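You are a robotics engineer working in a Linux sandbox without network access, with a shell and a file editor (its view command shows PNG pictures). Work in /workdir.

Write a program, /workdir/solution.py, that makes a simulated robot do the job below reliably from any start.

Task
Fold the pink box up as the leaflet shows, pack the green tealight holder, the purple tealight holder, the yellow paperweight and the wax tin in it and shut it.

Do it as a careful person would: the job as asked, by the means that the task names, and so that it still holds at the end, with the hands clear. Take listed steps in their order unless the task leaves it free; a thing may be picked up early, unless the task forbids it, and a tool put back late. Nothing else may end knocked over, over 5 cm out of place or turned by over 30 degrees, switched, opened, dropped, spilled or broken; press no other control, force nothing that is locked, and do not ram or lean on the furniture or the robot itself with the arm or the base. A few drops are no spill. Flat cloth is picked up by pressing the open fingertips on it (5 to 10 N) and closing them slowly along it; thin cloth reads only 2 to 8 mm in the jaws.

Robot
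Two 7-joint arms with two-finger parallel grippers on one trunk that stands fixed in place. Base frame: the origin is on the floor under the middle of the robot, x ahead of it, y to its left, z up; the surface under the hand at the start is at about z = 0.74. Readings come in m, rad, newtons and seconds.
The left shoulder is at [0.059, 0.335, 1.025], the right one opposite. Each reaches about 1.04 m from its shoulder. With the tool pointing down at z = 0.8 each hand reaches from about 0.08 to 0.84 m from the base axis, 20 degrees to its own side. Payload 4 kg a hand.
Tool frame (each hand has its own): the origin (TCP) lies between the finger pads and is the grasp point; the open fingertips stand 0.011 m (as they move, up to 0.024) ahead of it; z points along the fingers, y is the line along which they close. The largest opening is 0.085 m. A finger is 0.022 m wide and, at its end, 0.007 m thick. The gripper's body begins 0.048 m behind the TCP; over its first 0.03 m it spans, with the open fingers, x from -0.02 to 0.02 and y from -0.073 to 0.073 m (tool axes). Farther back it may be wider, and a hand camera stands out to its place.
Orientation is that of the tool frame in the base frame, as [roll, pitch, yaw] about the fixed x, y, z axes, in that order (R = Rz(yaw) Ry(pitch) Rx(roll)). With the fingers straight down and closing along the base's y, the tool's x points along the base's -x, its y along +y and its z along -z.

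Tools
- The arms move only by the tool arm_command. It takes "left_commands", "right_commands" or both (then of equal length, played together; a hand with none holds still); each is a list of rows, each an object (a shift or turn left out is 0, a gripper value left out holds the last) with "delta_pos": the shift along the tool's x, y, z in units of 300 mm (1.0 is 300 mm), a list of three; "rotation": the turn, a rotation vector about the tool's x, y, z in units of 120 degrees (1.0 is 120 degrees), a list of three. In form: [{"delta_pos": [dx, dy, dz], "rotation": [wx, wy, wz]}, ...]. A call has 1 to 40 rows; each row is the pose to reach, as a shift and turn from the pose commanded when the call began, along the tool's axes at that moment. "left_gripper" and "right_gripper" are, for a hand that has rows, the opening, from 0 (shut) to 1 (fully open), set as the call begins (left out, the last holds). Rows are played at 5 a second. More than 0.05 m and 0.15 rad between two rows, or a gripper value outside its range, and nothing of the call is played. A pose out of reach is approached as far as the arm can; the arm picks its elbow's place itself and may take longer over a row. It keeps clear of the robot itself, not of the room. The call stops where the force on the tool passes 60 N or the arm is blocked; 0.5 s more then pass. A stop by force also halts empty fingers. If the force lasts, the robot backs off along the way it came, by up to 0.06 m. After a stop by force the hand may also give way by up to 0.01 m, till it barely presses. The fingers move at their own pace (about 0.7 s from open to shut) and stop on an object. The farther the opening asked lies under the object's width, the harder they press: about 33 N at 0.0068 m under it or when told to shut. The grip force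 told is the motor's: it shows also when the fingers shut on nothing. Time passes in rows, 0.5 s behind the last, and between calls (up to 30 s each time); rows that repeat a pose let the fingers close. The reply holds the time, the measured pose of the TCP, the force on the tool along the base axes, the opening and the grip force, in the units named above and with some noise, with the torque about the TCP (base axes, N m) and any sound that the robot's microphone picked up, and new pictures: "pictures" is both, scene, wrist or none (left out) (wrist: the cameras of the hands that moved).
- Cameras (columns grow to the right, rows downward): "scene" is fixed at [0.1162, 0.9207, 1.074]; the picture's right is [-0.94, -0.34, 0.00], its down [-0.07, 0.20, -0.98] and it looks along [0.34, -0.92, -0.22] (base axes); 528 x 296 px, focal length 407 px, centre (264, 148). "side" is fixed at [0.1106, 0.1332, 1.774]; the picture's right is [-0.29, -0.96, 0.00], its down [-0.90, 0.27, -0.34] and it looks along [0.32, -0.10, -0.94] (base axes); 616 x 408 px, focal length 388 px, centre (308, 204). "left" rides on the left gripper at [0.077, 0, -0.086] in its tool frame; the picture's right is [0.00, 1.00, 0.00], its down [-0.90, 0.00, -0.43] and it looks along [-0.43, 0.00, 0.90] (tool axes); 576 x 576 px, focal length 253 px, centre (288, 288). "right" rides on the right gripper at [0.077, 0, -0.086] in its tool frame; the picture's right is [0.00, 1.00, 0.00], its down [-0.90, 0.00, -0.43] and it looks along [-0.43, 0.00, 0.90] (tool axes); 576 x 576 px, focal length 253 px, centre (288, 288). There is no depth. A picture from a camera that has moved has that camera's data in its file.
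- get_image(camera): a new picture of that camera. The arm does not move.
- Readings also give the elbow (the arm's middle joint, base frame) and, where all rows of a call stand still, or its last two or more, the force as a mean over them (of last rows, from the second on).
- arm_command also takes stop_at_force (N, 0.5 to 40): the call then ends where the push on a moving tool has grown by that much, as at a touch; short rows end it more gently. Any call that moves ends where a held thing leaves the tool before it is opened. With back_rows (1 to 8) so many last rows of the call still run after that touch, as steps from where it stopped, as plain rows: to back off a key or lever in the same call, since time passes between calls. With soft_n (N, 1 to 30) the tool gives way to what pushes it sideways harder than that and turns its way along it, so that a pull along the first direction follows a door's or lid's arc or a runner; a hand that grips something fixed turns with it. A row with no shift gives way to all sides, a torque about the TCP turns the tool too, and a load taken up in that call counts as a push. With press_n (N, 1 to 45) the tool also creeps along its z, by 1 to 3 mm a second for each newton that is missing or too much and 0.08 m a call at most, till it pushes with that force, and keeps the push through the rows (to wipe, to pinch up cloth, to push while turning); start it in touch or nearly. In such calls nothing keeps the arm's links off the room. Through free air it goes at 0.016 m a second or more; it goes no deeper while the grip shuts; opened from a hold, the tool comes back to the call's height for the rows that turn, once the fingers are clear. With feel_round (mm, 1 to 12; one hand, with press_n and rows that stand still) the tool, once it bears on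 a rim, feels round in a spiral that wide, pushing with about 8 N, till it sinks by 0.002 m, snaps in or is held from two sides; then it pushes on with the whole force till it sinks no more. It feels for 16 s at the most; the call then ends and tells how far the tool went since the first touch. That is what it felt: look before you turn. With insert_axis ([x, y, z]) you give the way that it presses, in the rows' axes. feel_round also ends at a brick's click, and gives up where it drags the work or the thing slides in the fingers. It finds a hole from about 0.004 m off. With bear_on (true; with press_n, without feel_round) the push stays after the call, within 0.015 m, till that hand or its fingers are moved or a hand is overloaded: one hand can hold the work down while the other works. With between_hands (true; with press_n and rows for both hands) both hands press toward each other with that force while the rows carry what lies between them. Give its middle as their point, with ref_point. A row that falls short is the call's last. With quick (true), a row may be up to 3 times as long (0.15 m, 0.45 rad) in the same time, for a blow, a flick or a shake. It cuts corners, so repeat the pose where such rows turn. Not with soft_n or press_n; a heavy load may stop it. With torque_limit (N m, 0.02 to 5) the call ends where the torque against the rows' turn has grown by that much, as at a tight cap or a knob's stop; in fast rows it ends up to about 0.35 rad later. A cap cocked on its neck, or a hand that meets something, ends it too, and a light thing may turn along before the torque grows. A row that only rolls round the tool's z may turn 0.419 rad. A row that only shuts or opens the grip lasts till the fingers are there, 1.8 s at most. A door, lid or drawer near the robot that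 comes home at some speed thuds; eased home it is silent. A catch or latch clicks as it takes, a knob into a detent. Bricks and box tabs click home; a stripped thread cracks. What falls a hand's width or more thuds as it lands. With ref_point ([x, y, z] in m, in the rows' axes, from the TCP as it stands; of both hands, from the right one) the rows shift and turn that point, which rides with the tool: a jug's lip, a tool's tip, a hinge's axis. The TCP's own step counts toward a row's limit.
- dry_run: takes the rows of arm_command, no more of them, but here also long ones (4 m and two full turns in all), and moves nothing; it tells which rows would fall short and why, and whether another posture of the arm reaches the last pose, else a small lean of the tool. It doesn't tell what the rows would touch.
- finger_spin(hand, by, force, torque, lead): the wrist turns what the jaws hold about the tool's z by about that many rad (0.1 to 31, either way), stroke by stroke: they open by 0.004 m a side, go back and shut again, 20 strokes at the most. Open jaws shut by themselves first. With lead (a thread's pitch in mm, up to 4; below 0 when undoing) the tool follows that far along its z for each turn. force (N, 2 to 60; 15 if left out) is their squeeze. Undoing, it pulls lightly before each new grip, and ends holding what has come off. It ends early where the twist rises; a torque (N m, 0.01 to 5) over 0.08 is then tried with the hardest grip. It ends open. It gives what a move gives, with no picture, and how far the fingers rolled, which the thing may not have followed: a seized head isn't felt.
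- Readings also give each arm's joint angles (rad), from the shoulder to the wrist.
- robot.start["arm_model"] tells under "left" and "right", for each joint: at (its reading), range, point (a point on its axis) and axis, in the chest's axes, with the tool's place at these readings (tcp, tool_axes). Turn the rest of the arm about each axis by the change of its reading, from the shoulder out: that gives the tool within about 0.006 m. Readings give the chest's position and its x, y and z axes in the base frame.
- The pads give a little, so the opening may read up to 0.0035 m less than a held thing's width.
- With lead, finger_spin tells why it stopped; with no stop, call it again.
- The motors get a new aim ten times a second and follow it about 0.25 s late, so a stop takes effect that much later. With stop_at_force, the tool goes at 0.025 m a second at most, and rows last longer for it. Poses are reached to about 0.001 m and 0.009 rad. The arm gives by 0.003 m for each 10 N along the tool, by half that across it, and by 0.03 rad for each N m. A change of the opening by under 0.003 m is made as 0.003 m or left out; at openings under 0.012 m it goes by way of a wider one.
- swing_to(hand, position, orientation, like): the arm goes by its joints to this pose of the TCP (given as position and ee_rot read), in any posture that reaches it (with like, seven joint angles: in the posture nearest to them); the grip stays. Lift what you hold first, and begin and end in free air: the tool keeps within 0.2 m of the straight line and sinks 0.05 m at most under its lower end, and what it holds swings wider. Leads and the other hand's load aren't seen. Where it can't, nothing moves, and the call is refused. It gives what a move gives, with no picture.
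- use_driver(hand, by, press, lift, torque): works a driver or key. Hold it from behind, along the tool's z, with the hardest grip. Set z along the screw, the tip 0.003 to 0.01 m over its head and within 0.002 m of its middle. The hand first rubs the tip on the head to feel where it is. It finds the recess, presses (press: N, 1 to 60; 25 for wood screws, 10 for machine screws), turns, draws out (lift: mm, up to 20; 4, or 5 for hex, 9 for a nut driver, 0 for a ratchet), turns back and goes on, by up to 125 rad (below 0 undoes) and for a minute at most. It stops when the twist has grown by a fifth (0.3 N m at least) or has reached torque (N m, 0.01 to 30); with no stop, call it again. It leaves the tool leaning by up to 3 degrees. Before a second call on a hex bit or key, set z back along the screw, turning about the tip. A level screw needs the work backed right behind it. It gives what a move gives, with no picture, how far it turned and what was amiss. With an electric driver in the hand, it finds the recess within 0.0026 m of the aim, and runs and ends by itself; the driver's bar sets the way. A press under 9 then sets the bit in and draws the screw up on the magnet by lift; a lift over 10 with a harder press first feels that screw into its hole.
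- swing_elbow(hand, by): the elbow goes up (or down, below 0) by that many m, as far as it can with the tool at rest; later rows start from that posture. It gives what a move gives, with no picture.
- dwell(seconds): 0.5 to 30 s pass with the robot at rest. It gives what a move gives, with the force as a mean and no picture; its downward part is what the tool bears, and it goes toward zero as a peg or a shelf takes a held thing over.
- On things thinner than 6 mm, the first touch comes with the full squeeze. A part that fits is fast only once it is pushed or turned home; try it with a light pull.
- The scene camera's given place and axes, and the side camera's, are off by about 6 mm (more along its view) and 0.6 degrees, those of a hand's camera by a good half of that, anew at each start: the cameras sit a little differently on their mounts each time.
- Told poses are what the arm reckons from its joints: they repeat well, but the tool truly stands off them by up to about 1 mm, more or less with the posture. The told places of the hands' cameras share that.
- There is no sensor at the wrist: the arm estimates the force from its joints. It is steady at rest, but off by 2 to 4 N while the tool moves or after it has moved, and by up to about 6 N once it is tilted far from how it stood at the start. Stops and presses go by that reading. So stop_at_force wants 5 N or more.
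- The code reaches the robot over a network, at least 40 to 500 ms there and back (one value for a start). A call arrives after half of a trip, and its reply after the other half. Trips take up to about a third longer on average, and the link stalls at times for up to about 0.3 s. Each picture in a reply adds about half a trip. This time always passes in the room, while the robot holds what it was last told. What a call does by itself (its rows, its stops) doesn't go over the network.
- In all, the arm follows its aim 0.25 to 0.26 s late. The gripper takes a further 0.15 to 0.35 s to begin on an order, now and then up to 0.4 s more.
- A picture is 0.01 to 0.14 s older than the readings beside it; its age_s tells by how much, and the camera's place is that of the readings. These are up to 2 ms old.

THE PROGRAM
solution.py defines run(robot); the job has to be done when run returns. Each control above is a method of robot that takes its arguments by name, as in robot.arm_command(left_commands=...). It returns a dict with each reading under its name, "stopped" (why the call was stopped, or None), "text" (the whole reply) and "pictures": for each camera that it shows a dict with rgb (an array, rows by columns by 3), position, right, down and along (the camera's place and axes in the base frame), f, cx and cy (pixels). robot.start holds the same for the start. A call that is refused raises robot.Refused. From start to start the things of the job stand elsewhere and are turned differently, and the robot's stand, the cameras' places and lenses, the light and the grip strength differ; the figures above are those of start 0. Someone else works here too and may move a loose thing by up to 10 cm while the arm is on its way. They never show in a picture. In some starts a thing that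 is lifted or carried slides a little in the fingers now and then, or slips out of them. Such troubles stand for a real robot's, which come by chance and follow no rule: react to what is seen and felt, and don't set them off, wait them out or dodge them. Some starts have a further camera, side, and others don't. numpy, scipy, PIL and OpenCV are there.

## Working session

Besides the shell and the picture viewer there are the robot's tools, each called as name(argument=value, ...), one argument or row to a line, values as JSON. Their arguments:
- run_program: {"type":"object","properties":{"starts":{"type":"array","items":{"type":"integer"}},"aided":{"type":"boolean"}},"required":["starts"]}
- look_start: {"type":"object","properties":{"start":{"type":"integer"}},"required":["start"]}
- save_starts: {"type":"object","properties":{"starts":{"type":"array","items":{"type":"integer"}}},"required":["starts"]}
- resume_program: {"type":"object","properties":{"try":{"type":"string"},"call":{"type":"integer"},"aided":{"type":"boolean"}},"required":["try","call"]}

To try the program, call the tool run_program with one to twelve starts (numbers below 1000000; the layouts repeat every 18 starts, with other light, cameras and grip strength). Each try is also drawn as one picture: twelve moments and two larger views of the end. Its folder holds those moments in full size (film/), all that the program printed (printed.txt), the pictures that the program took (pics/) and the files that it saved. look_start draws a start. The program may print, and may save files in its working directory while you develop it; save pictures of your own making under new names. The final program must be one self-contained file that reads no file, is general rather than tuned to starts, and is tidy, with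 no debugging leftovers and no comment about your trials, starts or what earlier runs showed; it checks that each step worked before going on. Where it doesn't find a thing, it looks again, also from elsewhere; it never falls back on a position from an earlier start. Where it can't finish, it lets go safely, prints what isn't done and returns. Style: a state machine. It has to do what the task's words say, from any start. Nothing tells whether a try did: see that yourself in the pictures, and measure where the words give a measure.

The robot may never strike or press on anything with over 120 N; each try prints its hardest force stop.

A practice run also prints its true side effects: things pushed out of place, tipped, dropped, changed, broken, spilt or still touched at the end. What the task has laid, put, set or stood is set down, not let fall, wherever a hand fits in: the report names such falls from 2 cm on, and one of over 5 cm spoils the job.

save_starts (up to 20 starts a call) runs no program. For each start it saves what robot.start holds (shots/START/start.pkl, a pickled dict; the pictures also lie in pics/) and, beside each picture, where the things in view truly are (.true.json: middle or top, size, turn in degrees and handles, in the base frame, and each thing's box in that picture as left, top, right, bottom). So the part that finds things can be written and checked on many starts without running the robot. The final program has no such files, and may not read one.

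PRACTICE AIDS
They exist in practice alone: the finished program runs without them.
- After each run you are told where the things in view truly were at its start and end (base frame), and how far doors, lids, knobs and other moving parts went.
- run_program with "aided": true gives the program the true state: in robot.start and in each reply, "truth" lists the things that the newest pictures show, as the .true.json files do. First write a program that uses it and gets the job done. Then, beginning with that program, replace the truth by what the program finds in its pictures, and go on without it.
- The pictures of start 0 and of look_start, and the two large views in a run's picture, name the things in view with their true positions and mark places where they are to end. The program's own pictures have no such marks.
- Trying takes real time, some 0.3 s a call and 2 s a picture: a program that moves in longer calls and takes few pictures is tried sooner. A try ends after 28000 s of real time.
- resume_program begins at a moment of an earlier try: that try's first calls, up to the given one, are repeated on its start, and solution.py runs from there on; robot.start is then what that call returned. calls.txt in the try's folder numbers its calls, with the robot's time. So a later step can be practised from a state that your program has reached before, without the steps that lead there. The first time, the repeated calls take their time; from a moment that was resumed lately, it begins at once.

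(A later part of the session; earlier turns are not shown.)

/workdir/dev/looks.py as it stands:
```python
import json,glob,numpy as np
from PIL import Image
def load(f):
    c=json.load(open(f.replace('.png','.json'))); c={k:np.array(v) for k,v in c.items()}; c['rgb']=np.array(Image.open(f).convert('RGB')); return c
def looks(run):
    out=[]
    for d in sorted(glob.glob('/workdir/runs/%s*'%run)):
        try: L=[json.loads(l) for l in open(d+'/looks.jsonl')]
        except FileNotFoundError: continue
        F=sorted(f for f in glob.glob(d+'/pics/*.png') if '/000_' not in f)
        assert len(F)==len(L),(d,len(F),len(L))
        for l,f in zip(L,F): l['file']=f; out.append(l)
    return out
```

```bash
cd /workdir; for s in 15 1; do echo "=== $s"; cut -c1-150 runs/055_start$s/log.txt | awk '/== 14 done/{f=1} /== 15 done/{f=0} f' | grep -v "^      Ls" | sed 's/Ls=.*Rw=[0-9]*//' | head -110; done
```

```text
=== 15
   == 14 done
#371 t=796 circle:392<travel:380<reach_for:1455 | l7 [-264.7  140.9   78.7] F[0 0 1] g63.6 q[-14  36 -41 112  33  45 104]
#372 pic left  [0.498, -0.063, 0.741] -52.0 0
   V find wax [ 0.4 -0.2]
#373 t=797 reach_for:1461<pack:1381<<lambda>:1565 | l2 [-263.2  139.9   32.5] F[-1  0  1] g63.6 q[-10  41 -36 114  38  38  99]
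#374 t=798 pack:1382<<lambda>:1565<g:1689 | l2 [-263.6  139.2   10.6] F[0 0 2] g63.6 q[ -8  43 -33 115  41  35  97]
#375 t=800 pack:1383<<lambda>:1565<g:1689 | l6 [-263.5  139.3    6.1] F[0 0 2] g37.5 q[ -8  43 -33 115  41  34  97]
#376 t=801 pack:1408<<lambda>:1565<g:1689 | l1 [-263.5  139.3    6.1] F[0 0 2] g37.5 q[ -8  43 -33 115  41  34  97]
#377 t=803 grip:323<pack:1409<<lambda>:1565 | l4 [-263.5  139.3    8.1] F[0 0 2] g50.7 q[ -8  43 -33 115  41  34  97]
   == 15 TROUBLE the wax tin is not between the fingers
#378 t=805 lift:327<withdraw:990<final_run:1581 | l6 [-263.8  138.6  230.6] F[0 1 0] g50.7 q[-22  23 -52  98  19  68 116]
#379 t=806 go_home:335<withdraw:990<final_run:1581 | l2 [-224.9  140.9  194.1] F[ 1 -1  2] g50.7 q[-15  30 -50  96  25  66 116]
#380 t=807 lift:327<withdraw:990<final_run:1581 | r1 [ 193.1 -183.4  230.1] F[1 0 0] g54.0 q[-5 17 -6 97  2 66 18]
#381 t=808 go_home:335<withdraw:990<final_run:1581 | r3 [ 193.2 -183.   194.6] F[ 1 -1  1] g54.0 q[ -8  20 -11 101   4  60  39]
#382 t=821 swing_to left q[  -7   27  -45   88   20   73 -125]
#383 t=830 swing_to right q[  -7   27  -45   88   20   73 -126]
#384 t=832 overview:951<take_stock:958<g:1689 | l3 [-193.9  117.5  235.6] F[-1  0  1] g0.0 q[  -7   27  -45   88   20   73 -125] | r3 [ 59.1 -79.3 235
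#385 pic left  [0.498, -0.063, 0.741] -52.0 0
#386 pic right  [0.498, -0.063, 0.741] -52.0 0
#387 t=837 swing_to left q[-21  23 -57  98  21  70 -40]
#388 t=842 swing_to right q[-22  23 -57  98  21  70 -41]
#389 t=844 overview:951<take_stock:958<g:1689 | l3 [-250.   110.3  235.8] F[1 0 0] g0.0 q[-21  23 -57  98  21  70 -40] | r3 [  65.8 -135.   235.8] F[ 
#390 pic left  [0.498, -0.063, 0.741] -52.0 0
#391 pic right  [0.498, -0.063, 0.741] -52.0 0
   V match  [ 1.8 -2.4] -0.2 sup(759, 115) 
   V find gre [-0.4 -2. ]
   V find pur [-1.   0.4]
   V find yel [-0.4 -3. ]
   V find wax NOT FOUND
#392 t=847 lift:327<retreat:930<take_stock:975 | l1 [-251.3  109.8  235.8] F[1 0 0] g0.0 q[-21  23 -57  98  21  70 -40] | r1 [  64.8 -135.2  235.8] F[
#393 t=849 go_home:335<retreat:931<take_stock:975 | l6 [-226.2  140.6  190.3] F[ 0 -1  1] g0.0 q[-17  31 -52  96  26  66 -41] | r6 [ 193.  -183.5  190
   == stock done
#394 t=858 swing_to left q[-15  30 -49  96  25  65 102]
#395 t=859 circle:392<travel:380<reach_for:1455 | l5 [-265.8  139.5   78.9] F[0 0 1] g63.6 q[-15  37 -44 112  35  46 102]
#396 pic left  [0.498, -0.063, 0.741] -52.0 0
   V find wax [0.1 1. ]
#397 t=860 lift:327<retreat:930<reach_for:1466 | l1 [-265.1  139.2  100. ] F[0 0 0] g63.6 q[-17  35 -46 111  33  48 104] | r1 [ 192.8 -183.5  190.4] F
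#398 t=862 go_home:335<retreat:931<reach_for:1466 | l3 [-226.5  140.3  197.2] F[0 0 1] g63.6 q[-16  30 -50  96  24  65 104] | r3 [ 192.9 -183.4  190.5
#399 t=873 swing_to left q[-14  29 -47  96  23  65 -89]
#400 t=875 circle:392<travel:380<reach_for:1455 | l7 [-311.8   63.3   79.2] F[ 0 -1  1] g63.6 q[-14  30 -46 126  35  38 -87]
#401 pic left  [0.498, -0.063, 0.741] -52.0 0
   V find wax NOT FOUND
#402 t=876 lift:327<retreat:930<reach_for:1464 | l1 [-312.9   64.2   99.7] F[0 0 0] g63.6 q[-17  27 -49 125  31  41 -84]
#403 t=878 go_home:335<retreat:931<reach_for:1464 | l4 [-226.2  140.2  197.9] F[-1  0  1] g63.6 q[-15  30 -48  96  24  66 -82]
#404 t=880 swing_to left q[  -7   27  -45   88   20   73 -126]
#405 t=886 swing_to right q[  -8   27  -45   88   20   73 -126]
#406 t=888 overview:951<seek:995<reach_for:1465 | l3 [-195.3  116.7  235.9] F[-1  1  0] g0.0 q[  -7   27  -45   88   20   73 -126] | r3 [ 57.6 -79.  2
#407 pic left  [0.498, -0.063, 0.741] -52.0 0
#408 pic right  [0.498, -0.063, 0.741] -52.0 0
   V find wax NOT FOUND
#409 t=894 swing_to left q[-56  20 -72 106  20  68 -23]
#410 t=900 swing_to right q[-55  21 -72 106  21  69 -23]
#411 t=902 overview:951<seek:995<reach_for:1465 | l3 [-372.3  165.9  236.2] F[0 0 0] g0.0 q[-55  20 -71 106  20  68 -23] | r3 [ 149.2 -238.1  235.2] F
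#412 pic left  [0.498, -0.063, 0.741] -52.0 0
#413 pic right  [0.498, -0.063, 0.741] -52.0 0
   V find wax NOT FOUND
#414 t=905 swing_to left q[-16  35 -40  74  22  78 -63]
#415 t=908 swing_to right q[-16  35 -40  74  22  78 -62]
#416 t=909 overview:951<seek:995<reach_for:1465 | l3 [-228.9  269.4  235.4] F[-2  0  0] g0.0 q[-16  35 -40  74  22  78 -63] | r3 [213.6 -73.5 235.8] F
#417 pic left  [0.498, -0.063, 0.741] -52.0 0
#418 pic right  [0.498, -0.063, 0.741] -52.0 0
   V find wax [-3.5 -0.5]
#419 t=910 lift:327<retreat:930<reach_for:1466 | l1 [-228.9  269.4  235.4] F[-2  0  0] g0.0 q[-16  35 -40  74  22  78 -63] | r1 [213.6 -73.5 235.7] F[
#420 t=912 go_home:335<retreat:931<reach_for:1466 | l8 [-226.   141.3  192.4] F[0 0 0] g0.0 q[-13  28 -45  96  22  64 -59] | r8 [ 193.1 -184.5  190.2]
#421 t=915 circle:392<travel:380<reach_for:1455 | l7 [-313.    59.6   80.2] F[0 0 1] g64.5 q[ -9  27 -39 127  29  35 -81]
#422 pic left  [0.498, -0.063, 0.741] -52.0 0
   V find wax [-0.8 -1.7]
#423 t=917 reach_for:1461<pack:1381<<lambda>:1565 | l2 [-310.    61.    33.9] F[-1  1  2] g64.5 q[ -1  33 -30 129  36  26 -87]
#424 t=918 pack:1382<<lambda>:1565<g:1689 | l2 [-309.9   61.4   11.6] F[0 0 1] g64.5 q[  2  35 -25 130  40  22 -91]
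#425 t=920 pack:1383<<lambda>:1565<g:1689 | l6 [-309.9   61.5    8.2] F[0 0 1] g45.9 q[  2  35 -25 130  40  22 -91]
#426 t=923 carry:1387<pack:1395<<lambda>:1565 | l9 [-184.6   -0.2   44. ] F[-1  1  0] g45.9 q[ 15  38 -32 111  31  39 -97]
#427 t=924 carry:1387<pack:1396<<lambda>:1565 | l2 [-184.5   -0.2   44. ] F[-1 -1  0] g45.9 q[  17   38  -30  112   29   38 -103]
#428 t=926 carry:1387<pack:1398<<lambda>:1565 | l9 [-34.8  36.2  71.8] F[ 0 -1  0] g45.9 q[ 22  50 -30  77  27  60 -94]
#429 pic left  [0.498, -0.063, 0.741] -52.0 0
   V match  [-0.2 -2.2] -0.3 sup(151, 3) 
#430 t=928 carry:1387<pack:1400<<lambda>:1565 | l3 [-34.   35.6  42.9] F[-1  0  2] g45.9 q[ 22  52 -30  79  28  56 -96]
#431 t=930 carry:1387<pack:1401<<lambda>:1565 | l5 [-34.6  31.   14. ] F[-1  0  1] g45.9 q[ 23  54 -29  80  29  53 -97]
#432 t=931 pack:1402<<lambda>:1565<g:1689 | l3 [-34.   31.1  11.1] F[-2 -1  6] g45.9 q[ 23  55 -29  80  29  52 -97]
#433 t=932 pack:1408<<lambda>:1565<g:1689 | l1 [-33.3  30.6  12.6] F[-2  0  1] g45.9 q[ 23  54 -29  81  29  52 -97]
#434 t=934 grip:323<pack:1409<<lambda>:1565 | l4 [-33.8  31.2  13.6] F[-2  0  2] g50.7 q[ 23  54 -29  81  29  52 -97]
#435 t=935 lift:327<pack:1410<<lambda>:1565 | l3 [-33.5  31.3 110.4] F[0 0 0] g50.7 q[ 21  47 -33  76  26  64 -94]
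#436 pic left  [0.498, -0.063, 0.741] -52.0 0
   V find wax [-2.2 -3.2]
#437 t=936 lift:327<retreat:930<pack:1413 | l1 [-33.5  31.3 109.9] F[0 0 0] g50.7 q[ 21  47 -33  76  26  64 -94]
#438 t=938 go_home:335<retreat:931<pack:1413 | l6 [-226.2  140.8  195.6] F[-1  0  0] g50.7 q[ -7  25 -34  96  15  63 -85]
=== 1
   == 14 done
#374 t=866 swing_to left q[-15  27 -55 103  25  63 109]
#375 t=869 circle:392<travel:380<reach_for:1455 | l5 [-202.9  153.4   78.9] F[-1 -1  1] g64.0 q[ -5  42 -46 105  38  51 105]
#376 pic left  [0.361, -0.093, 0.741] -74.0 0
   V find wax [1.2 0.7]
#377 t=871 reach_for:1461<pack:1381<<lambda>:1565 | l2 [-202.9  152.3   32.8] F[-3  0  1] g64.0 q[ -2  46 -42 107  43  44 101]
#378 t=872 pack:1382<<lambda>:1565<g:1689 | l2 [-202.   151.8   11.1] F[-2 -1  2] g64.0 q[  0  48 -40 108  45  42  99]
#379 t=875 pack:1383<<lambda>:1565<g:1689 | l6 [-202.2  151.9    7.9] F[-2 -1  2] g46.4 q[  0  48 -40 108  45  42  99]
#380 t=878 carry:1387<pack:1395<<lambda>:1565 | l10 [-187.3    5.    42.4] F[-2  0  0] g34.8 q[ 14  37 -42 122  42  37  80]
   ! stopped in row 10 (left hand): the held thing left the tool; the commanded pose is now the measured one
#381 t=879 pack:1408<<lambda>:1565<g:1689 | l1 [-187.     4.9   42.9] F[0 0 1] g38.0 q[ 14  37 -42 122  42  37  80]
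#382 t=881 grip:323<pack:1409<<lambda>:1565 | l4 [-187.     4.9   44.8] F[0 0 1] g50.7 q[ 14  37 -42 122  42  37  80]
   == 15 TROUBLE the wax tin is not between the fingers
#383 t=883 lift:327<withdraw:990<final_run:1581 | l5 [-186.8    3.9  229.6] F[-1  1  0] g50.7 q[ -4  19 -62 105  19  66 101]
#384 t=885 go_home:335<withdraw:990<final_run:1581 | l4 [-238.   128.9  194.6] F[-1  1  2] g50.7 q[-14  26 -53 103  23  63 103]
#385 t=887 lift:327<withdraw:990<final_run:1581 | r1 [271.6 -15.9 230.1] F[-1  1  0] g53.6 q[-41  16 -46 104  13  65 -50]
#386 t=888 go_home:335<withdraw:990<final_run:1581 | r2 [271.6 -16.8 194.8] F[1 0 0] g53.6 q[-41  20 -47 108  17  60 -41]
#387 t=901 swing_to left q[  -8   27  -46   89   20   73 -126]
#388 t=906 swing_to right q[  -7   27  -45   88   20   73 -125]
#389 t=909 overview:951<take_stock:958<g:1689 | l3 [-214.7  174.7  235.6] F[-2  1  0] g0.0 q[  -8   27  -46   89   20   73 -126] | r3 [ 93.1  87.1 235
#390 pic left  [0.361, -0.093, 0.741] -74.0 0
#391 pic right  [0.361, -0.093, 0.741] -74.0 0
#392 t=915 swing_to left q[-22  23 -58  98  21  70 -41]
#393 t=920 swing_to right q[-21  23 -57  98  21  70 -40]
#394 t=922 overview:951<take_stock:958<g:1689 | l3 [-263.9  147.9  235.9] F[0 1 1] g0.0 q[-22  23 -58  98  21  70 -41] | r3 [120.3  37.2 235.9] F[ 1  
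#395 pic left  [0.361, -0.093, 0.741] -74.0 0
#396 pic right  [0.361, -0.093, 0.741] -74.0 0
   V match  [ 1.2 -0.3] 0.2 sup(902, 16) 
   V find gre [-2.1 -1.9]
   V find pur [-3.  -0.2]
   V find yel [-1.9 -2.5]
   V find wax [-1.1 -1.9]
#397 t=925 lift:327<retreat:930<take_stock:975 | l1 [-263.   148.5  235.9] F[0 1 1] g0.0 q[-22  23 -58  98  21  70 -41] | r1 [120.8  36.8 235.9] F[ 1 
#398 t=927 go_home:335<retreat:931<take_stock:975 | l6 [-238.4  129.9  190.4] F[0 0 2] g0.0 q[-16  28 -57 102  25  64 -40] | r6 [271.9 -17.4 190.2] F[
   == stock done
#399 t=931 swing_to left q[-16  28 -58 103  26  64 -87]
#400 t=934 circle:392<travel:380<reach_for:1455 | l7 [-180.3   61.2   78.5] F[-1  0  2] g64.4 q[  2  39 -52 113  42  48 -93]
#401 pic left  [0.361, -0.093, 0.741] -74.0 0
   V find wax [-0.8 -1.9]
#402 t=935 reach_for:1461<pack:1381<<lambda>:1565 | l2 [-180.4   62.6   32.6] F[-3 -1  1] g64.4 q[  6  44 -45 115  48  42 -97]
#403 t=936 pack:1382<<lambda>:1565<g:1689 | l2 [-181.    62.5   10.9] F[1 0 0] g64.4 q[   8   46  -43  116   51   39 -100]
#404 t=939 pack:1383<<lambda>:1565<g:1689 | l6 [-181.2   62.3    7.2] F[2 0 0] g46.0 q[   8   46  -43  116   52   39 -100]
#405 t=941 carry:1387<pack:1395<<lambda>:1565 | l6 [-184.9    0.1   42.5] F[-2  0 -1] g46.0 q[  12   39  -47  122   47   39 -106]
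#406 t=942 carry:1387<pack:1396<<lambda>:1565 | l1 [-184.7    0.2   42.4] F[-2  0  0] g46.0 q[  12   39  -47  122   47   39 -107]
#407 t=945 carry:1387<pack:1398<<lambda>:1565 | l9 [-34.3  36.1  70. ] F[-3 -1  0] g46.0 q[ 22  49 -47  91  41  58 -99]
#408 pic left  [0.361, -0.093, 0.741] -74.0 0
   V match  [ 0.9 -0.8] 0.3 sup(131, 0) 
#409 t=947 carry:1387<pack:1400<<lambda>:1565 | l3 [-34.4  36.5  40.6] F[ 0 -1  1] g46.0 q[  23   51  -45   93   43   54 -100]
#410 t=949 carry:1387<pack:1401<<lambda>:1565 | l5 [-35.   31.5  12.6] F[-1  1  2] g46.0 q[  25   54  -44   94   46   51 -103]
#411 t=950 pack:1402<<lambda>:1565<g:1689 | l3 [-34.3  32.2  10.3] F[-3 -1 10] g46.0 q[  25   54  -43   94   46   51 -103]
#412 t=951 pack:1408<<lambda>:1565<g:1689 | l1 [-33.7  32.5  10.1] F[-1 -1  4] g46.0 q[  25   54  -43   94   46   51 -103]
#413 t=953 grip:323<pack:1409<<lambda>:1565 | l4 [-33.8  32.7  10.9] F[0 0 3] g50.3 q[  25   54  -43   94   46   51 -103]
#414 t=955 lift:327<pack:1410<<lambda>:1565 | l3 [-34.2  32.3 110.6] F[-2  0 -1] g50.3 q[ 21  46 -50  89  39  63 -98]
#415 pic left  [0.361, -0.093, 0.741] -74.0 0
   V find wax [-2.4 -1.9]
#416 t=956 lift:327<retreat:930<pack:1413 | l1 [-34.   32.2 109.9] F[-1  0 -1] g50.3 q[ 21  46 -50  89  39  63 -97]
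#417 t=959 go_home:335<retreat:931<pack:1413 | l10 [-237.6  131.   194.1] F[0 0 1] g50.3 q[-14  26 -53 103  23  63 -96]
```

```bash
cd /workdir; cat dev/m.py | head -20; ls runs/055_start15/pics | grep png | tail -32 | tr '\n' ' '; cat dev/v6.py
```

```text
import sys
from PIL import Image
# usage: m.py out cols scale files[:x0,y0,x1,y1]
out,cols,sc=sys.argv[1],int(sys.argv[2]),float(sys.argv[3])
ims=[]
for f in sys.argv[4:]:
    c=None
    if ':' in f: f,c=f.split(':'); c=tuple(map(int,c.split(',')))
    im=Image.open(f).convert('RGB')
    if c: im=im.crop(c)
    ims.append(im.resize((int(im.width*sc),int(im.height*sc)),Image.LANCZOS))
w=max(i.width for i in ims); h=max(i.height for i in ims)
W=Image.new('RGB',(w*cols,h*((len(ims)+cols-1)//cols)))
for k,i in enumerate(ims): W.paste(i,((k%cols)*w,(k//cols)*h))
W.save(out)
397_right.png 402_right.png 410_right.png 417_right.png 421_left.png 435_left.png 436_right.png 440_left.png 441_right.png 446_left.png 452_left.png 458_left.png 459_right.png 463_left.png 464_right.png 468_left.png 469_right.png 473_left.png 481_left.png 488_left.png 493_left.png 500_right.png 510_right.png 522_right.png 524_right.png 533_left.png 534_right.png 538_left.png 539_right.png 545_right.png 564_right.png 566_right.png """thing finder over all recorded looks: misses, errors, false finds"""
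import sys; sys.path.insert(0,'dev')
exec(''.join(open('dev/%s.py'%p).read() for p in ('p1','p2a','p2b')))
from looks import *
import glob,collections
def one(d):
    log=open(d+'/log.txt').read(); m=re.search(r"V calibrate.*?(\{.*\})",log)
    if not m: return []
    M=eval(m.group(1)); out=[]; L=[l for l in looks(d[5:]) if d[5:]+'/' in l['file']]
    for l in L:
        v=View(l['cam'],load(l['file']),np.array(M[l['cam']]))
        for n in THINGS:
            if n not in l['truth']: continue
            c=np.array(l['truth'][n]['centre'])*1000; s=sorted(v.spots(n),key=lambda s:s[0])
            if s and s[0][0]<3.5: out.append((n,s[0][0],np.linalg.norm(s[0][1][:2]-c[:2]),l['file'][5+9:]))
    n=re.search(r'#(\d+) pic right[^\n]*\n   V free (\d+)',log)
    if n:
        ls=[l for l in L if l['n'] in (int(n.group(1))-1,int(n.group(1)))]; E=Eyes(None); E.box=np.array(ls[0]['box'])
        print(d,'free',n.group(2),E.free_ahead([View(l['cam'],load(l['file']),np.array(M[l['cam']])) for l in ls]))
    return out
if __name__=='__main__':
    from multiprocessing import Pool
    R=sum(Pool(2).map(one,[d for a in sys.argv[1:] for d in sorted(glob.glob('runs/%s*'%a))]),[])
    for n in THINGS:
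        for lo,hi in ((0,1.2),(1.2,2.2),(2.2,3.5)):
            r=[x for x in R if x[0]==n and lo<=x[1]<hi]
            if r: print(n[:3],lo,len(r),'med %.1f'%np.median([x[2] for x in r]),[(round(x[1],1),round(x[2]),x[3]) for x in r if x[2]>6][:3],sum(x[2]>6 for x in r))
```

```bash
cd /workdir && ls dev && wc -l dev/p*.py && cat dev/final.sh && cat dev/p1.py
```

```text
_all.py
a.png
aid.py
arm1.py
arm2.py
b.png
bak10
bak11
bak12
bak8
bak9
col.py
comp.py
e1.py
e2.py
e3.py
e4.py
e5.py
e6.py
ed.py
film0.pkl
film1.pkl
film10.pkl
film11.pkl
film12.pkl
film13.pkl
film14.pkl
film15.pkl
film16.pkl
film17.pkl
film2.pkl
film3.pkl
film4.pkl
film5.pkl
film7.pkl
final.sh
fit0.py
fit1.py
kin.py
lay.py
lg.sh
lib0.py
loc.py
loc0.log
loc1.log
loc10.log
loc11.log
loc12.log
loc13.log
loc14.log
loc15.log
loc16.log
loc17.log
loc2.log
loc3.log
loc4.log
loc5.log
loc6.log
loc7.log
looks.py
m.py
mk.sh
out_a.txt
out_b.txt
p1.py
p2a.py
p2b.py
p3.py
p4.py
rect.py
rs.sh
side0.png
side1.png
sim.py
so.sh
steps.py
t1.py
t2.py
t3.py
t4.py
t5.py
t6.py
th.py
v1.py
v2.py
v3.py
v4.py
v5.py
v6.py
v7.py
x1.py
  402 dev/p1.py
  100 dev/p2a.py
  279 dev/p2b.py
  766 dev/p3.py
   40 dev/p4.py
 1587 total
#!/bin/bash
cd /workdir; cat dev/p1.py dev/p2a.py dev/p2b.py dev/p3.py dev/p4.py > solution.py; python3 -m py_compile solution.py; awk 'length>120{print FILENAME": "FNR": "length}' solution.py
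"""Fold the pink box, pack four things in it and shut it.

Lengths are in millimetres, angles in degrees and forces in newtons. The box frame has its
origin on the table under the middle of the box's floor, x to the right and y toward the lid.
"""
import re
from collections import namedtuple
from contextlib import suppress
from functools import lru_cache, partial
from itertools import product

import cv2
import numpy as np
from scipy.ndimage import map_coordinates, median_filter
from scipy.optimize import least_squares
from scipy.spatial.distance import cdist
from scipy.spatial.transform import Rotation

HANDS = ('left', 'right')
UP = np.array([0., 0., 1.])
NO_POINTS = np.array([-UP])     # one that nothing comes near
WIDEST = 85.3           # opening of the fingers
HALF_FINGER = 11.       # half the width of a finger
HALF_TIP = 4.2          # half the thickness of two shut fingertips
CAMERA = (77, 0, -86)   # in the tool's frame
UPPER_ARM, FOREARM = 421., 314.
ARM_RADIUS = 62.
SENSES = {'left': (-1, 1, 1, 1, 1, 1, -1), 'right': (1, 1, -1, 1, -1, 1, 1)}   # of the joints' readings
ELBOWS = (25, 5, 45, -15)       # how far an elbow may be swung outward from straight up, the usual first
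NEAREST, REACH = 275., 712.     # from a shoulder to its wrist, with a margin
JOINT_GIVE = np.array([.9, 1.4, 1., .8, .5, 1.5, .5]) * 1e-6    # rad per N mm
TOOL_GIVE = .22         # mm per N
MOST_LAG = 36.          # an arm that lags farther behind its aim counts as blocked
TABLE = 740.
HOVER = TABLE + 130     # height of the TCP over a place of work


class Trouble(Exception):
    """A step did not work."""


# ---------------------------------------------------------------- geometry

def cos_sin(degrees):
    return np.cos(np.radians(degrees)), np.sin(np.radians(degrees))


def heading(degrees):
    return np.array([*cos_sin(degrees), 0.])


def bearing(vector):
    return np.degrees(np.arctan2(vector[1], vector[0]))


def wrap(degrees):
    return (degrees + 180) % 360 - 180


def unit(vector):
    return np.asarray(vector, float) / np.linalg.norm(vector)


def turn(axis, degrees):
    return cv2.Rodrigues(unit(axis) * np.radians(degrees))[0]


def pose(position, axes):
    result = np.eye(4)
    result[:3, :3], result[:3, 3] = axes, position
    return result


def tool_axes(along, camera_side):
    z = unit(along)
    x = unit(camera_side - z * (camera_side @ z))
    return np.column_stack([x, np.cross(z, x), z])


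def moved(frame, points):
    return np.asarray(points, float) @ frame[:3, :3].T + frame[:3, 3]


def shifted(frame, offset):
    return pose(frame[:3, 3] + offset, frame[:3, :3])


def raised(frame, height):
    return shifted(frame, height * UP)


def turn_between(a, b):
    return Rotation.from_matrix(a[:3, :3].T @ b[:3, :3]).as_rotvec()


def blend(a, b, share):
    axes = a[:3, :3] @ Rotation.from_rotvec(turn_between(a, b) * share).as_matrix()
    return pose(a[:3, 3] * (1 - share) + b[:3, 3] * share, axes)


def tilt_to(along):
    """The smallest turn that takes straight down to this direction."""
    axis = np.cross(-UP, along)
    if np.linalg.norm(axis) < 1e-9:
        return np.eye(3)
    return turn(axis, np.degrees(np.arctan2(np.linalg.norm(axis), -along[2])))


def upright(tool):
    """A hand's axes with its lean taken out."""
    return tilt_to(tool[:3, 2]).T @ tool[:3, :3]


def tip_ahead(gap):
    """How far the fingertips stand ahead of the TCP at this opening."""
    return np.sqrt(57.5 ** 2 - (37 - (WIDEST - gap) / 2) ** 2) - 33


def fingertip(point, along, camera_side, gap=0.):
    """The tool pose that has the middle of the fingertips at this point."""
    axes = tool_axes(along, camera_side)
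    return pose(point - axes[:, 2] * tip_ahead(gap), axes)


def slant(right=0., back=0.):
    """The way the fingers point when the hand leans by these angles toward x and y."""
    return unit([-np.tan(np.radians(right)), -np.tan(np.radians(back)), -1])


def pitched(camera, lean):
    """The way the fingers point when the hand leans by this angle away from the side of its camera."""
    c, s = cos_sin(lean)
    return s * heading(camera) - c * UP


@lru_cache
def hand_balls(gap=0.):
    """Middles and radii of balls that make up a hand, in the tool's frame."""
    side, tip = gap / 2, tip_ahead(gap)
    finger = [(5, side + 4, tip - 5, 6), (-5, side + 4, tip - 5, 6), (0, side + 4, tip - 18, 11),
              (0, side + 8, tip - 32, 13), (0, .8 * side + 16, tip - 49, 18), (0, 41 + side / 4, -62, 24)]
    return np.array([(x, sign * y, z, radius) for x, y, z, radius in finger for sign in (1, -1)] + [
        (0, 0, -95, 42), (77, 0, -100, 30), (0, 0, -150, 48), (0, 0, -200, 48), (0, 0, -250, 50), (0, 0, -300, 60)])


def clearance(tool, points, gap=0.):
    """The room between a hand and these points."""
    balls = hand_balls(gap)
    return np.min(cdist(moved(tool, balls[:, :3]), points) - balls[:, 3:])


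def other(hand):
    return HANDS[hand == 'left']


# ---------------------------------------------------------------- arms

class Arms:
    """Moves the two hands and keeps track of what they were told."""

    def __init__(self, robot):
        self.robot = robot
        self.now = dict(robot.start)
        self.model = robot.start['arm_model']
        self.chest = pose(np.array(self.now['chest position']) * 1000, np.array(self.now['chest axes']).T)
        self.aim = {hand: self.pose(hand) for hand in HANDS}
        self.homes = {'left': [430, 260, 1000], 'right': [430, -260, 1000]}
        self.elbows = dict.fromkeys(HANDS, ELBOWS[0])
        self.obstacles = NO_POINTS
        self.clicks = 0

    def pose(self, hand):
        axes = Rotation.from_euler('xyz', self.now[hand + '_ee_rot']).as_matrix()
        return pose(np.array(self.now[hand + '_position']) * 1000, axes)

    def gap(self, hand):
        return self.now[hand + '_opening'] * 1000

    def tip(self, hand):
        return moved(self.pose(hand), [0, 0, tip_ahead(self.gap(hand))])

    def shoulder(self, hand):
        return moved(self.chest, np.array(self.model[hand]['point'][1]) * 1000)

    def wrist(self, hand, tool):
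        model = self.model[hand]
        return tool[:3, 3] - tool[:3, 2] * 1000 * np.linalg.norm(np.subtract(model['tcp'], model['point'][5]))

    def spare_reach(self, hand, tool):
        span = np.linalg.norm(self.wrist(hand, tool) - self.shoulder(hand))
        return min(REACH - span, span - NEAREST)

    def links(self, hand, tool):
        """Where the shoulder, the elbow and the wrist are meant to be with the hand at this pose."""
        shoulder, wrist = self.shoulder(hand), self.wrist(hand, tool)
        axis, span = unit(wrist - shoulder), np.clip(np.linalg.norm(wrist - shoulder), 200, UPPER_ARM + FOREARM - 2)
        along = (UPPER_ARM ** 2 - FOREARM ** 2 + span ** 2) / (2 * span)
        aside = turn(axis, self.elbows[hand] * (-1 if hand == 'left' else 1)) @ unit(UP - axis * axis[2])
        return shoulder, shoulder + along * axis + np.sqrt(UPPER_ARM ** 2 - along ** 2) * aside, wrist

    def posture(self, hand, tool):
        """The joint angles that go with these links. The last one is the wrist's roll."""
        frame, joints = self.chest[:3, :3], []
        for link in (*np.diff(self.links(hand, tool), axis=0), tool[:3, 2]):
            local = unit(link) @ frame
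            joints += [bearing(local), np.degrees(np.arccos(np.clip(local[2], -1, 1)))]
            frame = frame @ turn(UP, joints[-2]) @ turn([0, 1, 0], joints[-1])
        return np.array([*joints, -bearing(-tool[:3, 0] @ frame)])

    def roll(self, hand):
        return np.degrees(self.now[hand + '_joint angles'][6]) * SENSES[hand][6]

    def balls(self, hand, tool):
        """Middles and radii of balls that make up an arm and its hand."""
        shoulder, elbow, wrist = self.links(hand, tool)
        middles = [*np.linspace(shoulder, elbow, 7), *np.linspace(elbow, wrist, 6), *moved(tool, hand_balls()[:, :3])]
        return np.column_stack([middles, [ARM_RADIUS] * 13 + [*hand_balls()[:, 3]]])

    def margin(self, *phases):
        """How far the poses, and those over them, keep from limits, obstacles and the other arm. 25 is ample."""
        margins = []
        for phase in phases:
            bodies = []
            for hand, tools in phase.items():
                tools = [raised(tool, z) for tool in tools for z in (0, max(HOVER - tool[2, 3], 0))]
                *_, pitches, rolls = np.transpose([self.posture(hand, tool) for tool in tools])
                margins += [min(self.spare_reach(hand, tool) for tool in tools) + 20, 165 - max(abs(rolls)),
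                            2 * min(pitches) - 15, 240 - 2 * max(pitches),
                            2 * min(clearance(tool, self.obstacles) for tool in tools) - 5]
                bodies.append(np.vstack([self.balls(hand, tool) for tool in tools]))
            for a, b in zip(bodies, bodies[1:]):
                margins.append(np.min(cdist(a[:, :3], b[:, :3]) - a[:, 3:] - b[:, 3]))
        return 25 - np.linalg.norm(np.minimum(np.array(margins) - 25, 0))

    def choose(self, plan, *options, hands=HANDS):
        """The first combination of the options whose plan of phases has the best margin. Sets the elbows for it."""
        best = -np.inf, None, None
        for choice in product(*options):
            phases = list(plan(*choice))
            for elbows in product(ELBOWS, repeat=len(hands)):
                if best[0] < 24:
                    self.elbows = {**self.elbows, **dict(zip(hands, elbows))}
                    best = max(best, (round(self.margin(*phases)), choice, self.elbows), key=lambda entry: entry[0])
        _, choice, self.elbows = best
        return choice

    def compliance(self, hand):
        """How far the fingertips give to a force, in the present posture."""
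        model, chain, tip = self.model[hand], self.chest, self.tip(hand)
        changes = np.degrees(np.subtract(self.now[hand + '_joint angles'], model['at']))
        result = TOOL_GIVE * np.eye(3)
        for point, axis, change, give in zip(np.array(model['point']) * 1000, model['axis'], changes, JOINT_GIVE):
            lever = np.cross(chain[:3, :3] @ axis, tip - moved(chain, point))
            result += give * np.outer(lever, lever)
            spin = turn(axis, change)
            chain = chain @ pose(point - spin @ point, spin)
        return result

    def pushing(self, hand, tool, force):
        """The pose to command so that the hand, stopped at this one, pushes with this force."""
        lag = self.compliance(hand) @ force
        return shifted(tool, lag / max(np.linalg.norm(lag) / MOST_LAG, 1))

    def push(self, hand):
        """The force that the hand exerts, from how far it lags behind its aim."""
        return np.linalg.solve(self.compliance(hand), self.aim[hand][:3, 3] - self.pose(hand)[:3, 3])

    def take(self, reply):
        self.now.update(reply)
        self.clicks += sum(line.count('click') for line in reply['text'].splitlines() if line.startswith('heard'))

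    def rows(self, paths, step):
        """Equally long lists of poses through the waypoints, within the limits of a row."""
        count = max(len(path) for path in paths.values())
        paths = {hand: [self.aim[hand]] + path + path[-1:] * (count - len(path)) for hand, path in paths.items()}
        rows = {hand: [] for hand in paths}
        for i in range(count):
            parts = max(max(np.linalg.norm(path[i + 1][:3, 3] - path[i][:3, 3]) / step,
                            np.linalg.norm(turn_between(path[i], path[i + 1])) / .14) for path in paths.values())
            parts = max(1, int(np.ceil(parts - 1e-6)))
            for hand, path in paths.items():
                rows[hand] += [blend(path[i], path[i + 1], (k + 1) / parts) for k in range(parts)]
        return rows

    def move(self, paths, gap=None, step=40., rest=0, carrying=False, **options):
        """Plays the waypoints. Returns why a touch or a lost load ended it early, or None."""
        paths = {hand: path if isinstance(path, list) else [path] for hand, path in paths.items()}
        paths = {hand: path + path[-1:] * rest for hand, path in paths.items()}
        restarts = 0
        while all(paths.values()):
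            rows, call = self.rows(paths, step), dict(options)
            for hand in rows:
                call[hand + '_commands'] = [
                    {'delta_pos': ((row[:3, 3] - self.aim[hand][:3, 3]) @ self.aim[hand][:3, :3] / 300).tolist(),
                     'rotation': (np.degrees(turn_between(self.aim[hand], row)) / 120).tolist()}
                    for row in rows[hand][:40]]
                if gap is not None:
                    call[hand + '_gripper'] = float(np.clip(gap / WIDEST, 0, 1))
            before = {hand: np.linalg.norm(self.now[hand + '_force']) for hand in HANDS}
            reply = self.robot.arm_command(**call)
            self.take(reply)
            gap, done, why = None, 40, reply['stopped']
            short = [hand for hand in rows if hand + ' hand out of reach' in reply['text']]
            self.aim.update({hand: self.pose(hand) if hand in short else rows[hand][:40][-1] for hand in rows})
            if why:
                for hand in HANDS:
                    if hand in rows or np.linalg.norm(self.now[hand + '_force']) < before[hand] / 2:
                        self.aim[hand] = self.pose(hand)
                lost = 'left the tool' in why
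                if (lost and carrying) or (not lost and 'stop_at_force' in options):
                    return why
                restarts += 1
                if not lost or restarts > 4:
                    raise Trouble('a move was stopped: ' + why)
                row = re.search(r'in row (\d+)', reply['text'])
                done = min(int(row.group(1)), len(rows[next(iter(rows))])) - 1 if row else 0
            if short:
                raise Trouble('the %s hand does not reach far enough' % short[0])
            paths = {hand: rows[hand][done:] for hand in rows}
        return None

    def grip(self, hand, gap):
        self.move({hand: self.aim[hand]}, gap=gap, rest=3)

    def lift(self, *hands, to):
        """Takes the fingertips straight up to this height, unless they are higher."""
        self.move({hand: raised(self.aim[hand], max(to - self.tip(hand)[2], 0)) for hand in hands})

    def at_home(self, hand, roll):
        """The upright pose at the hand's own side that has this roll."""
        tool = pose(self.homes[hand], tool_axes(-UP, heading(0)))
        return pose(self.homes[hand], turn(UP, np.clip(roll, -155, 155) - self.posture(hand, tool)[6]) @ tool[:3, :3])

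    def go_home(self, *hands):
        self.move({hand: self.straight(hand, self.at_home(hand, self.roll(hand))) for hand in hands})

    def unwind(self, hand, goal):
        """Goes to a pose in free air by the joints, into the posture meant for it; if that is refused, in a line."""
        try:
            self.take(self.robot.swing_to(hand=hand, position=(goal[:3, 3] / 1000).tolist(),
                                          orientation=Rotation.from_matrix(goal[:3, :3]).as_euler('xyz').tolist(),
                                          like=np.radians(self.posture(hand, goal) * SENSES[hand]).tolist()))
            self.aim[hand] = self.pose(hand)
        except self.robot.Refused:
            self.move({hand: self.straight(hand, goal)})

    def swing(self, hand, goal):
        """The turn about the vertical that leads to this attitude the way the wrist allows."""
        change = bearing(upright(goal)[:, 0]) - bearing(upright(self.aim[hand])[:, 0])
        wanted = self.posture(hand, goal)[6] - self.roll(hand)
        return wanted + wrap(change - wanted)

    def turning(self, hand, goal, places):
        """Poses at these places, each given with the share of the turn to the goal's attitude made by then."""
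        swing, start = self.swing(hand, goal), self.aim[hand][:3, 2]
        return [self.over(pose(place, tilt_to(unit(start + (goal[:3, 2] - start) * share)) @ turn(UP, swing * share)
                               @ upright(self.aim[hand]))) for place, share in places]

    def over(self, tool):
        """The pose, raised as far as it takes to keep clear of the obstacles."""
        while clearance(tool, self.obstacles) < 25:
            tool = raised(tool, 5)
        return tool

    def straight(self, hand, goal):
        """Poses along the straight line to the goal."""
        start = self.aim[hand][:3, 3]
        shares = np.linspace(0, 1, int(abs(self.swing(hand, goal)) / 7.5) + 2)[1:]
        return self.turning(hand, goal, [(start + (goal[:3, 3] - start) * share, share) for share in shares])

    def travel(self, hand, goal, height, gap=None):
        """Goes up to this height, round the other hand and down to a pose in free air. Turns the wrist at home."""
        if self.tip(hand)[2] < height - 5:
            self.lift(hand, to=height)
        roll, elbow = self.posture(hand, goal)[6], self.links(hand, self.aim[hand])[1]
        if abs(roll - self.roll(hand)) > 40 or np.linalg.norm(elbow / 1000 - self.now[hand + '_elbow']) > .04:
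            if np.linalg.norm(self.aim[hand][:3, 3] - self.homes[hand]) > 10:
                self.circle(hand, self.at_home(hand, self.roll(hand)))
            self.unwind(hand, self.at_home(hand, roll))
        self.circle(hand, raised(goal, max(height + tip_ahead(0) - goal[2, 3], 0)), goal, gap=gap)
        self.arrive(hand, goal)

    def circle(self, hand, goal, *onward, gap=None):
        """Goes to the goal on an arc round the other hand."""
        centre, own = moved(self.pose(other(hand)), [0, 0, -60])[:2], 90 if hand == 'left' else -90
        a, b = (np.array([np.linalg.norm(tool[:2, 3] - centre), wrap(bearing(tool[:2, 3] - centre) - own), tool[2, 3]])
                for tool in (self.aim[hand], goal))
        length = np.linalg.norm((b - a) * [1, np.radians(max(a[0], b[0])), 1])
        shares = np.linspace(0, 1, int(max(length / 36, abs(self.swing(hand, goal)) / 7.5)) + 2)[1:]
        places = [[*(centre + radius * heading(own + angle)[:2]), z]
                  for radius, angle, z in a + np.outer(shares, b - a)]
        self.move({hand: self.turning(hand, goal, zip(places, shares)) + list(onward)}, gap=gap)

    def arrive(self, hand, goal):
        """Makes sure that a hand in free air stands where it should."""
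        for _ in range(3):
            now = self.pose(hand)
            if np.linalg.norm(now[:3, 3] - goal[:3, 3]) < 2 and np.linalg.norm(turn_between(now, goal)) < .025:
                return
            self.aim[hand] = now
            self.move({hand: goal}, rest=2)
        raise Trouble('the %s hand does not get where it should' % hand)
```

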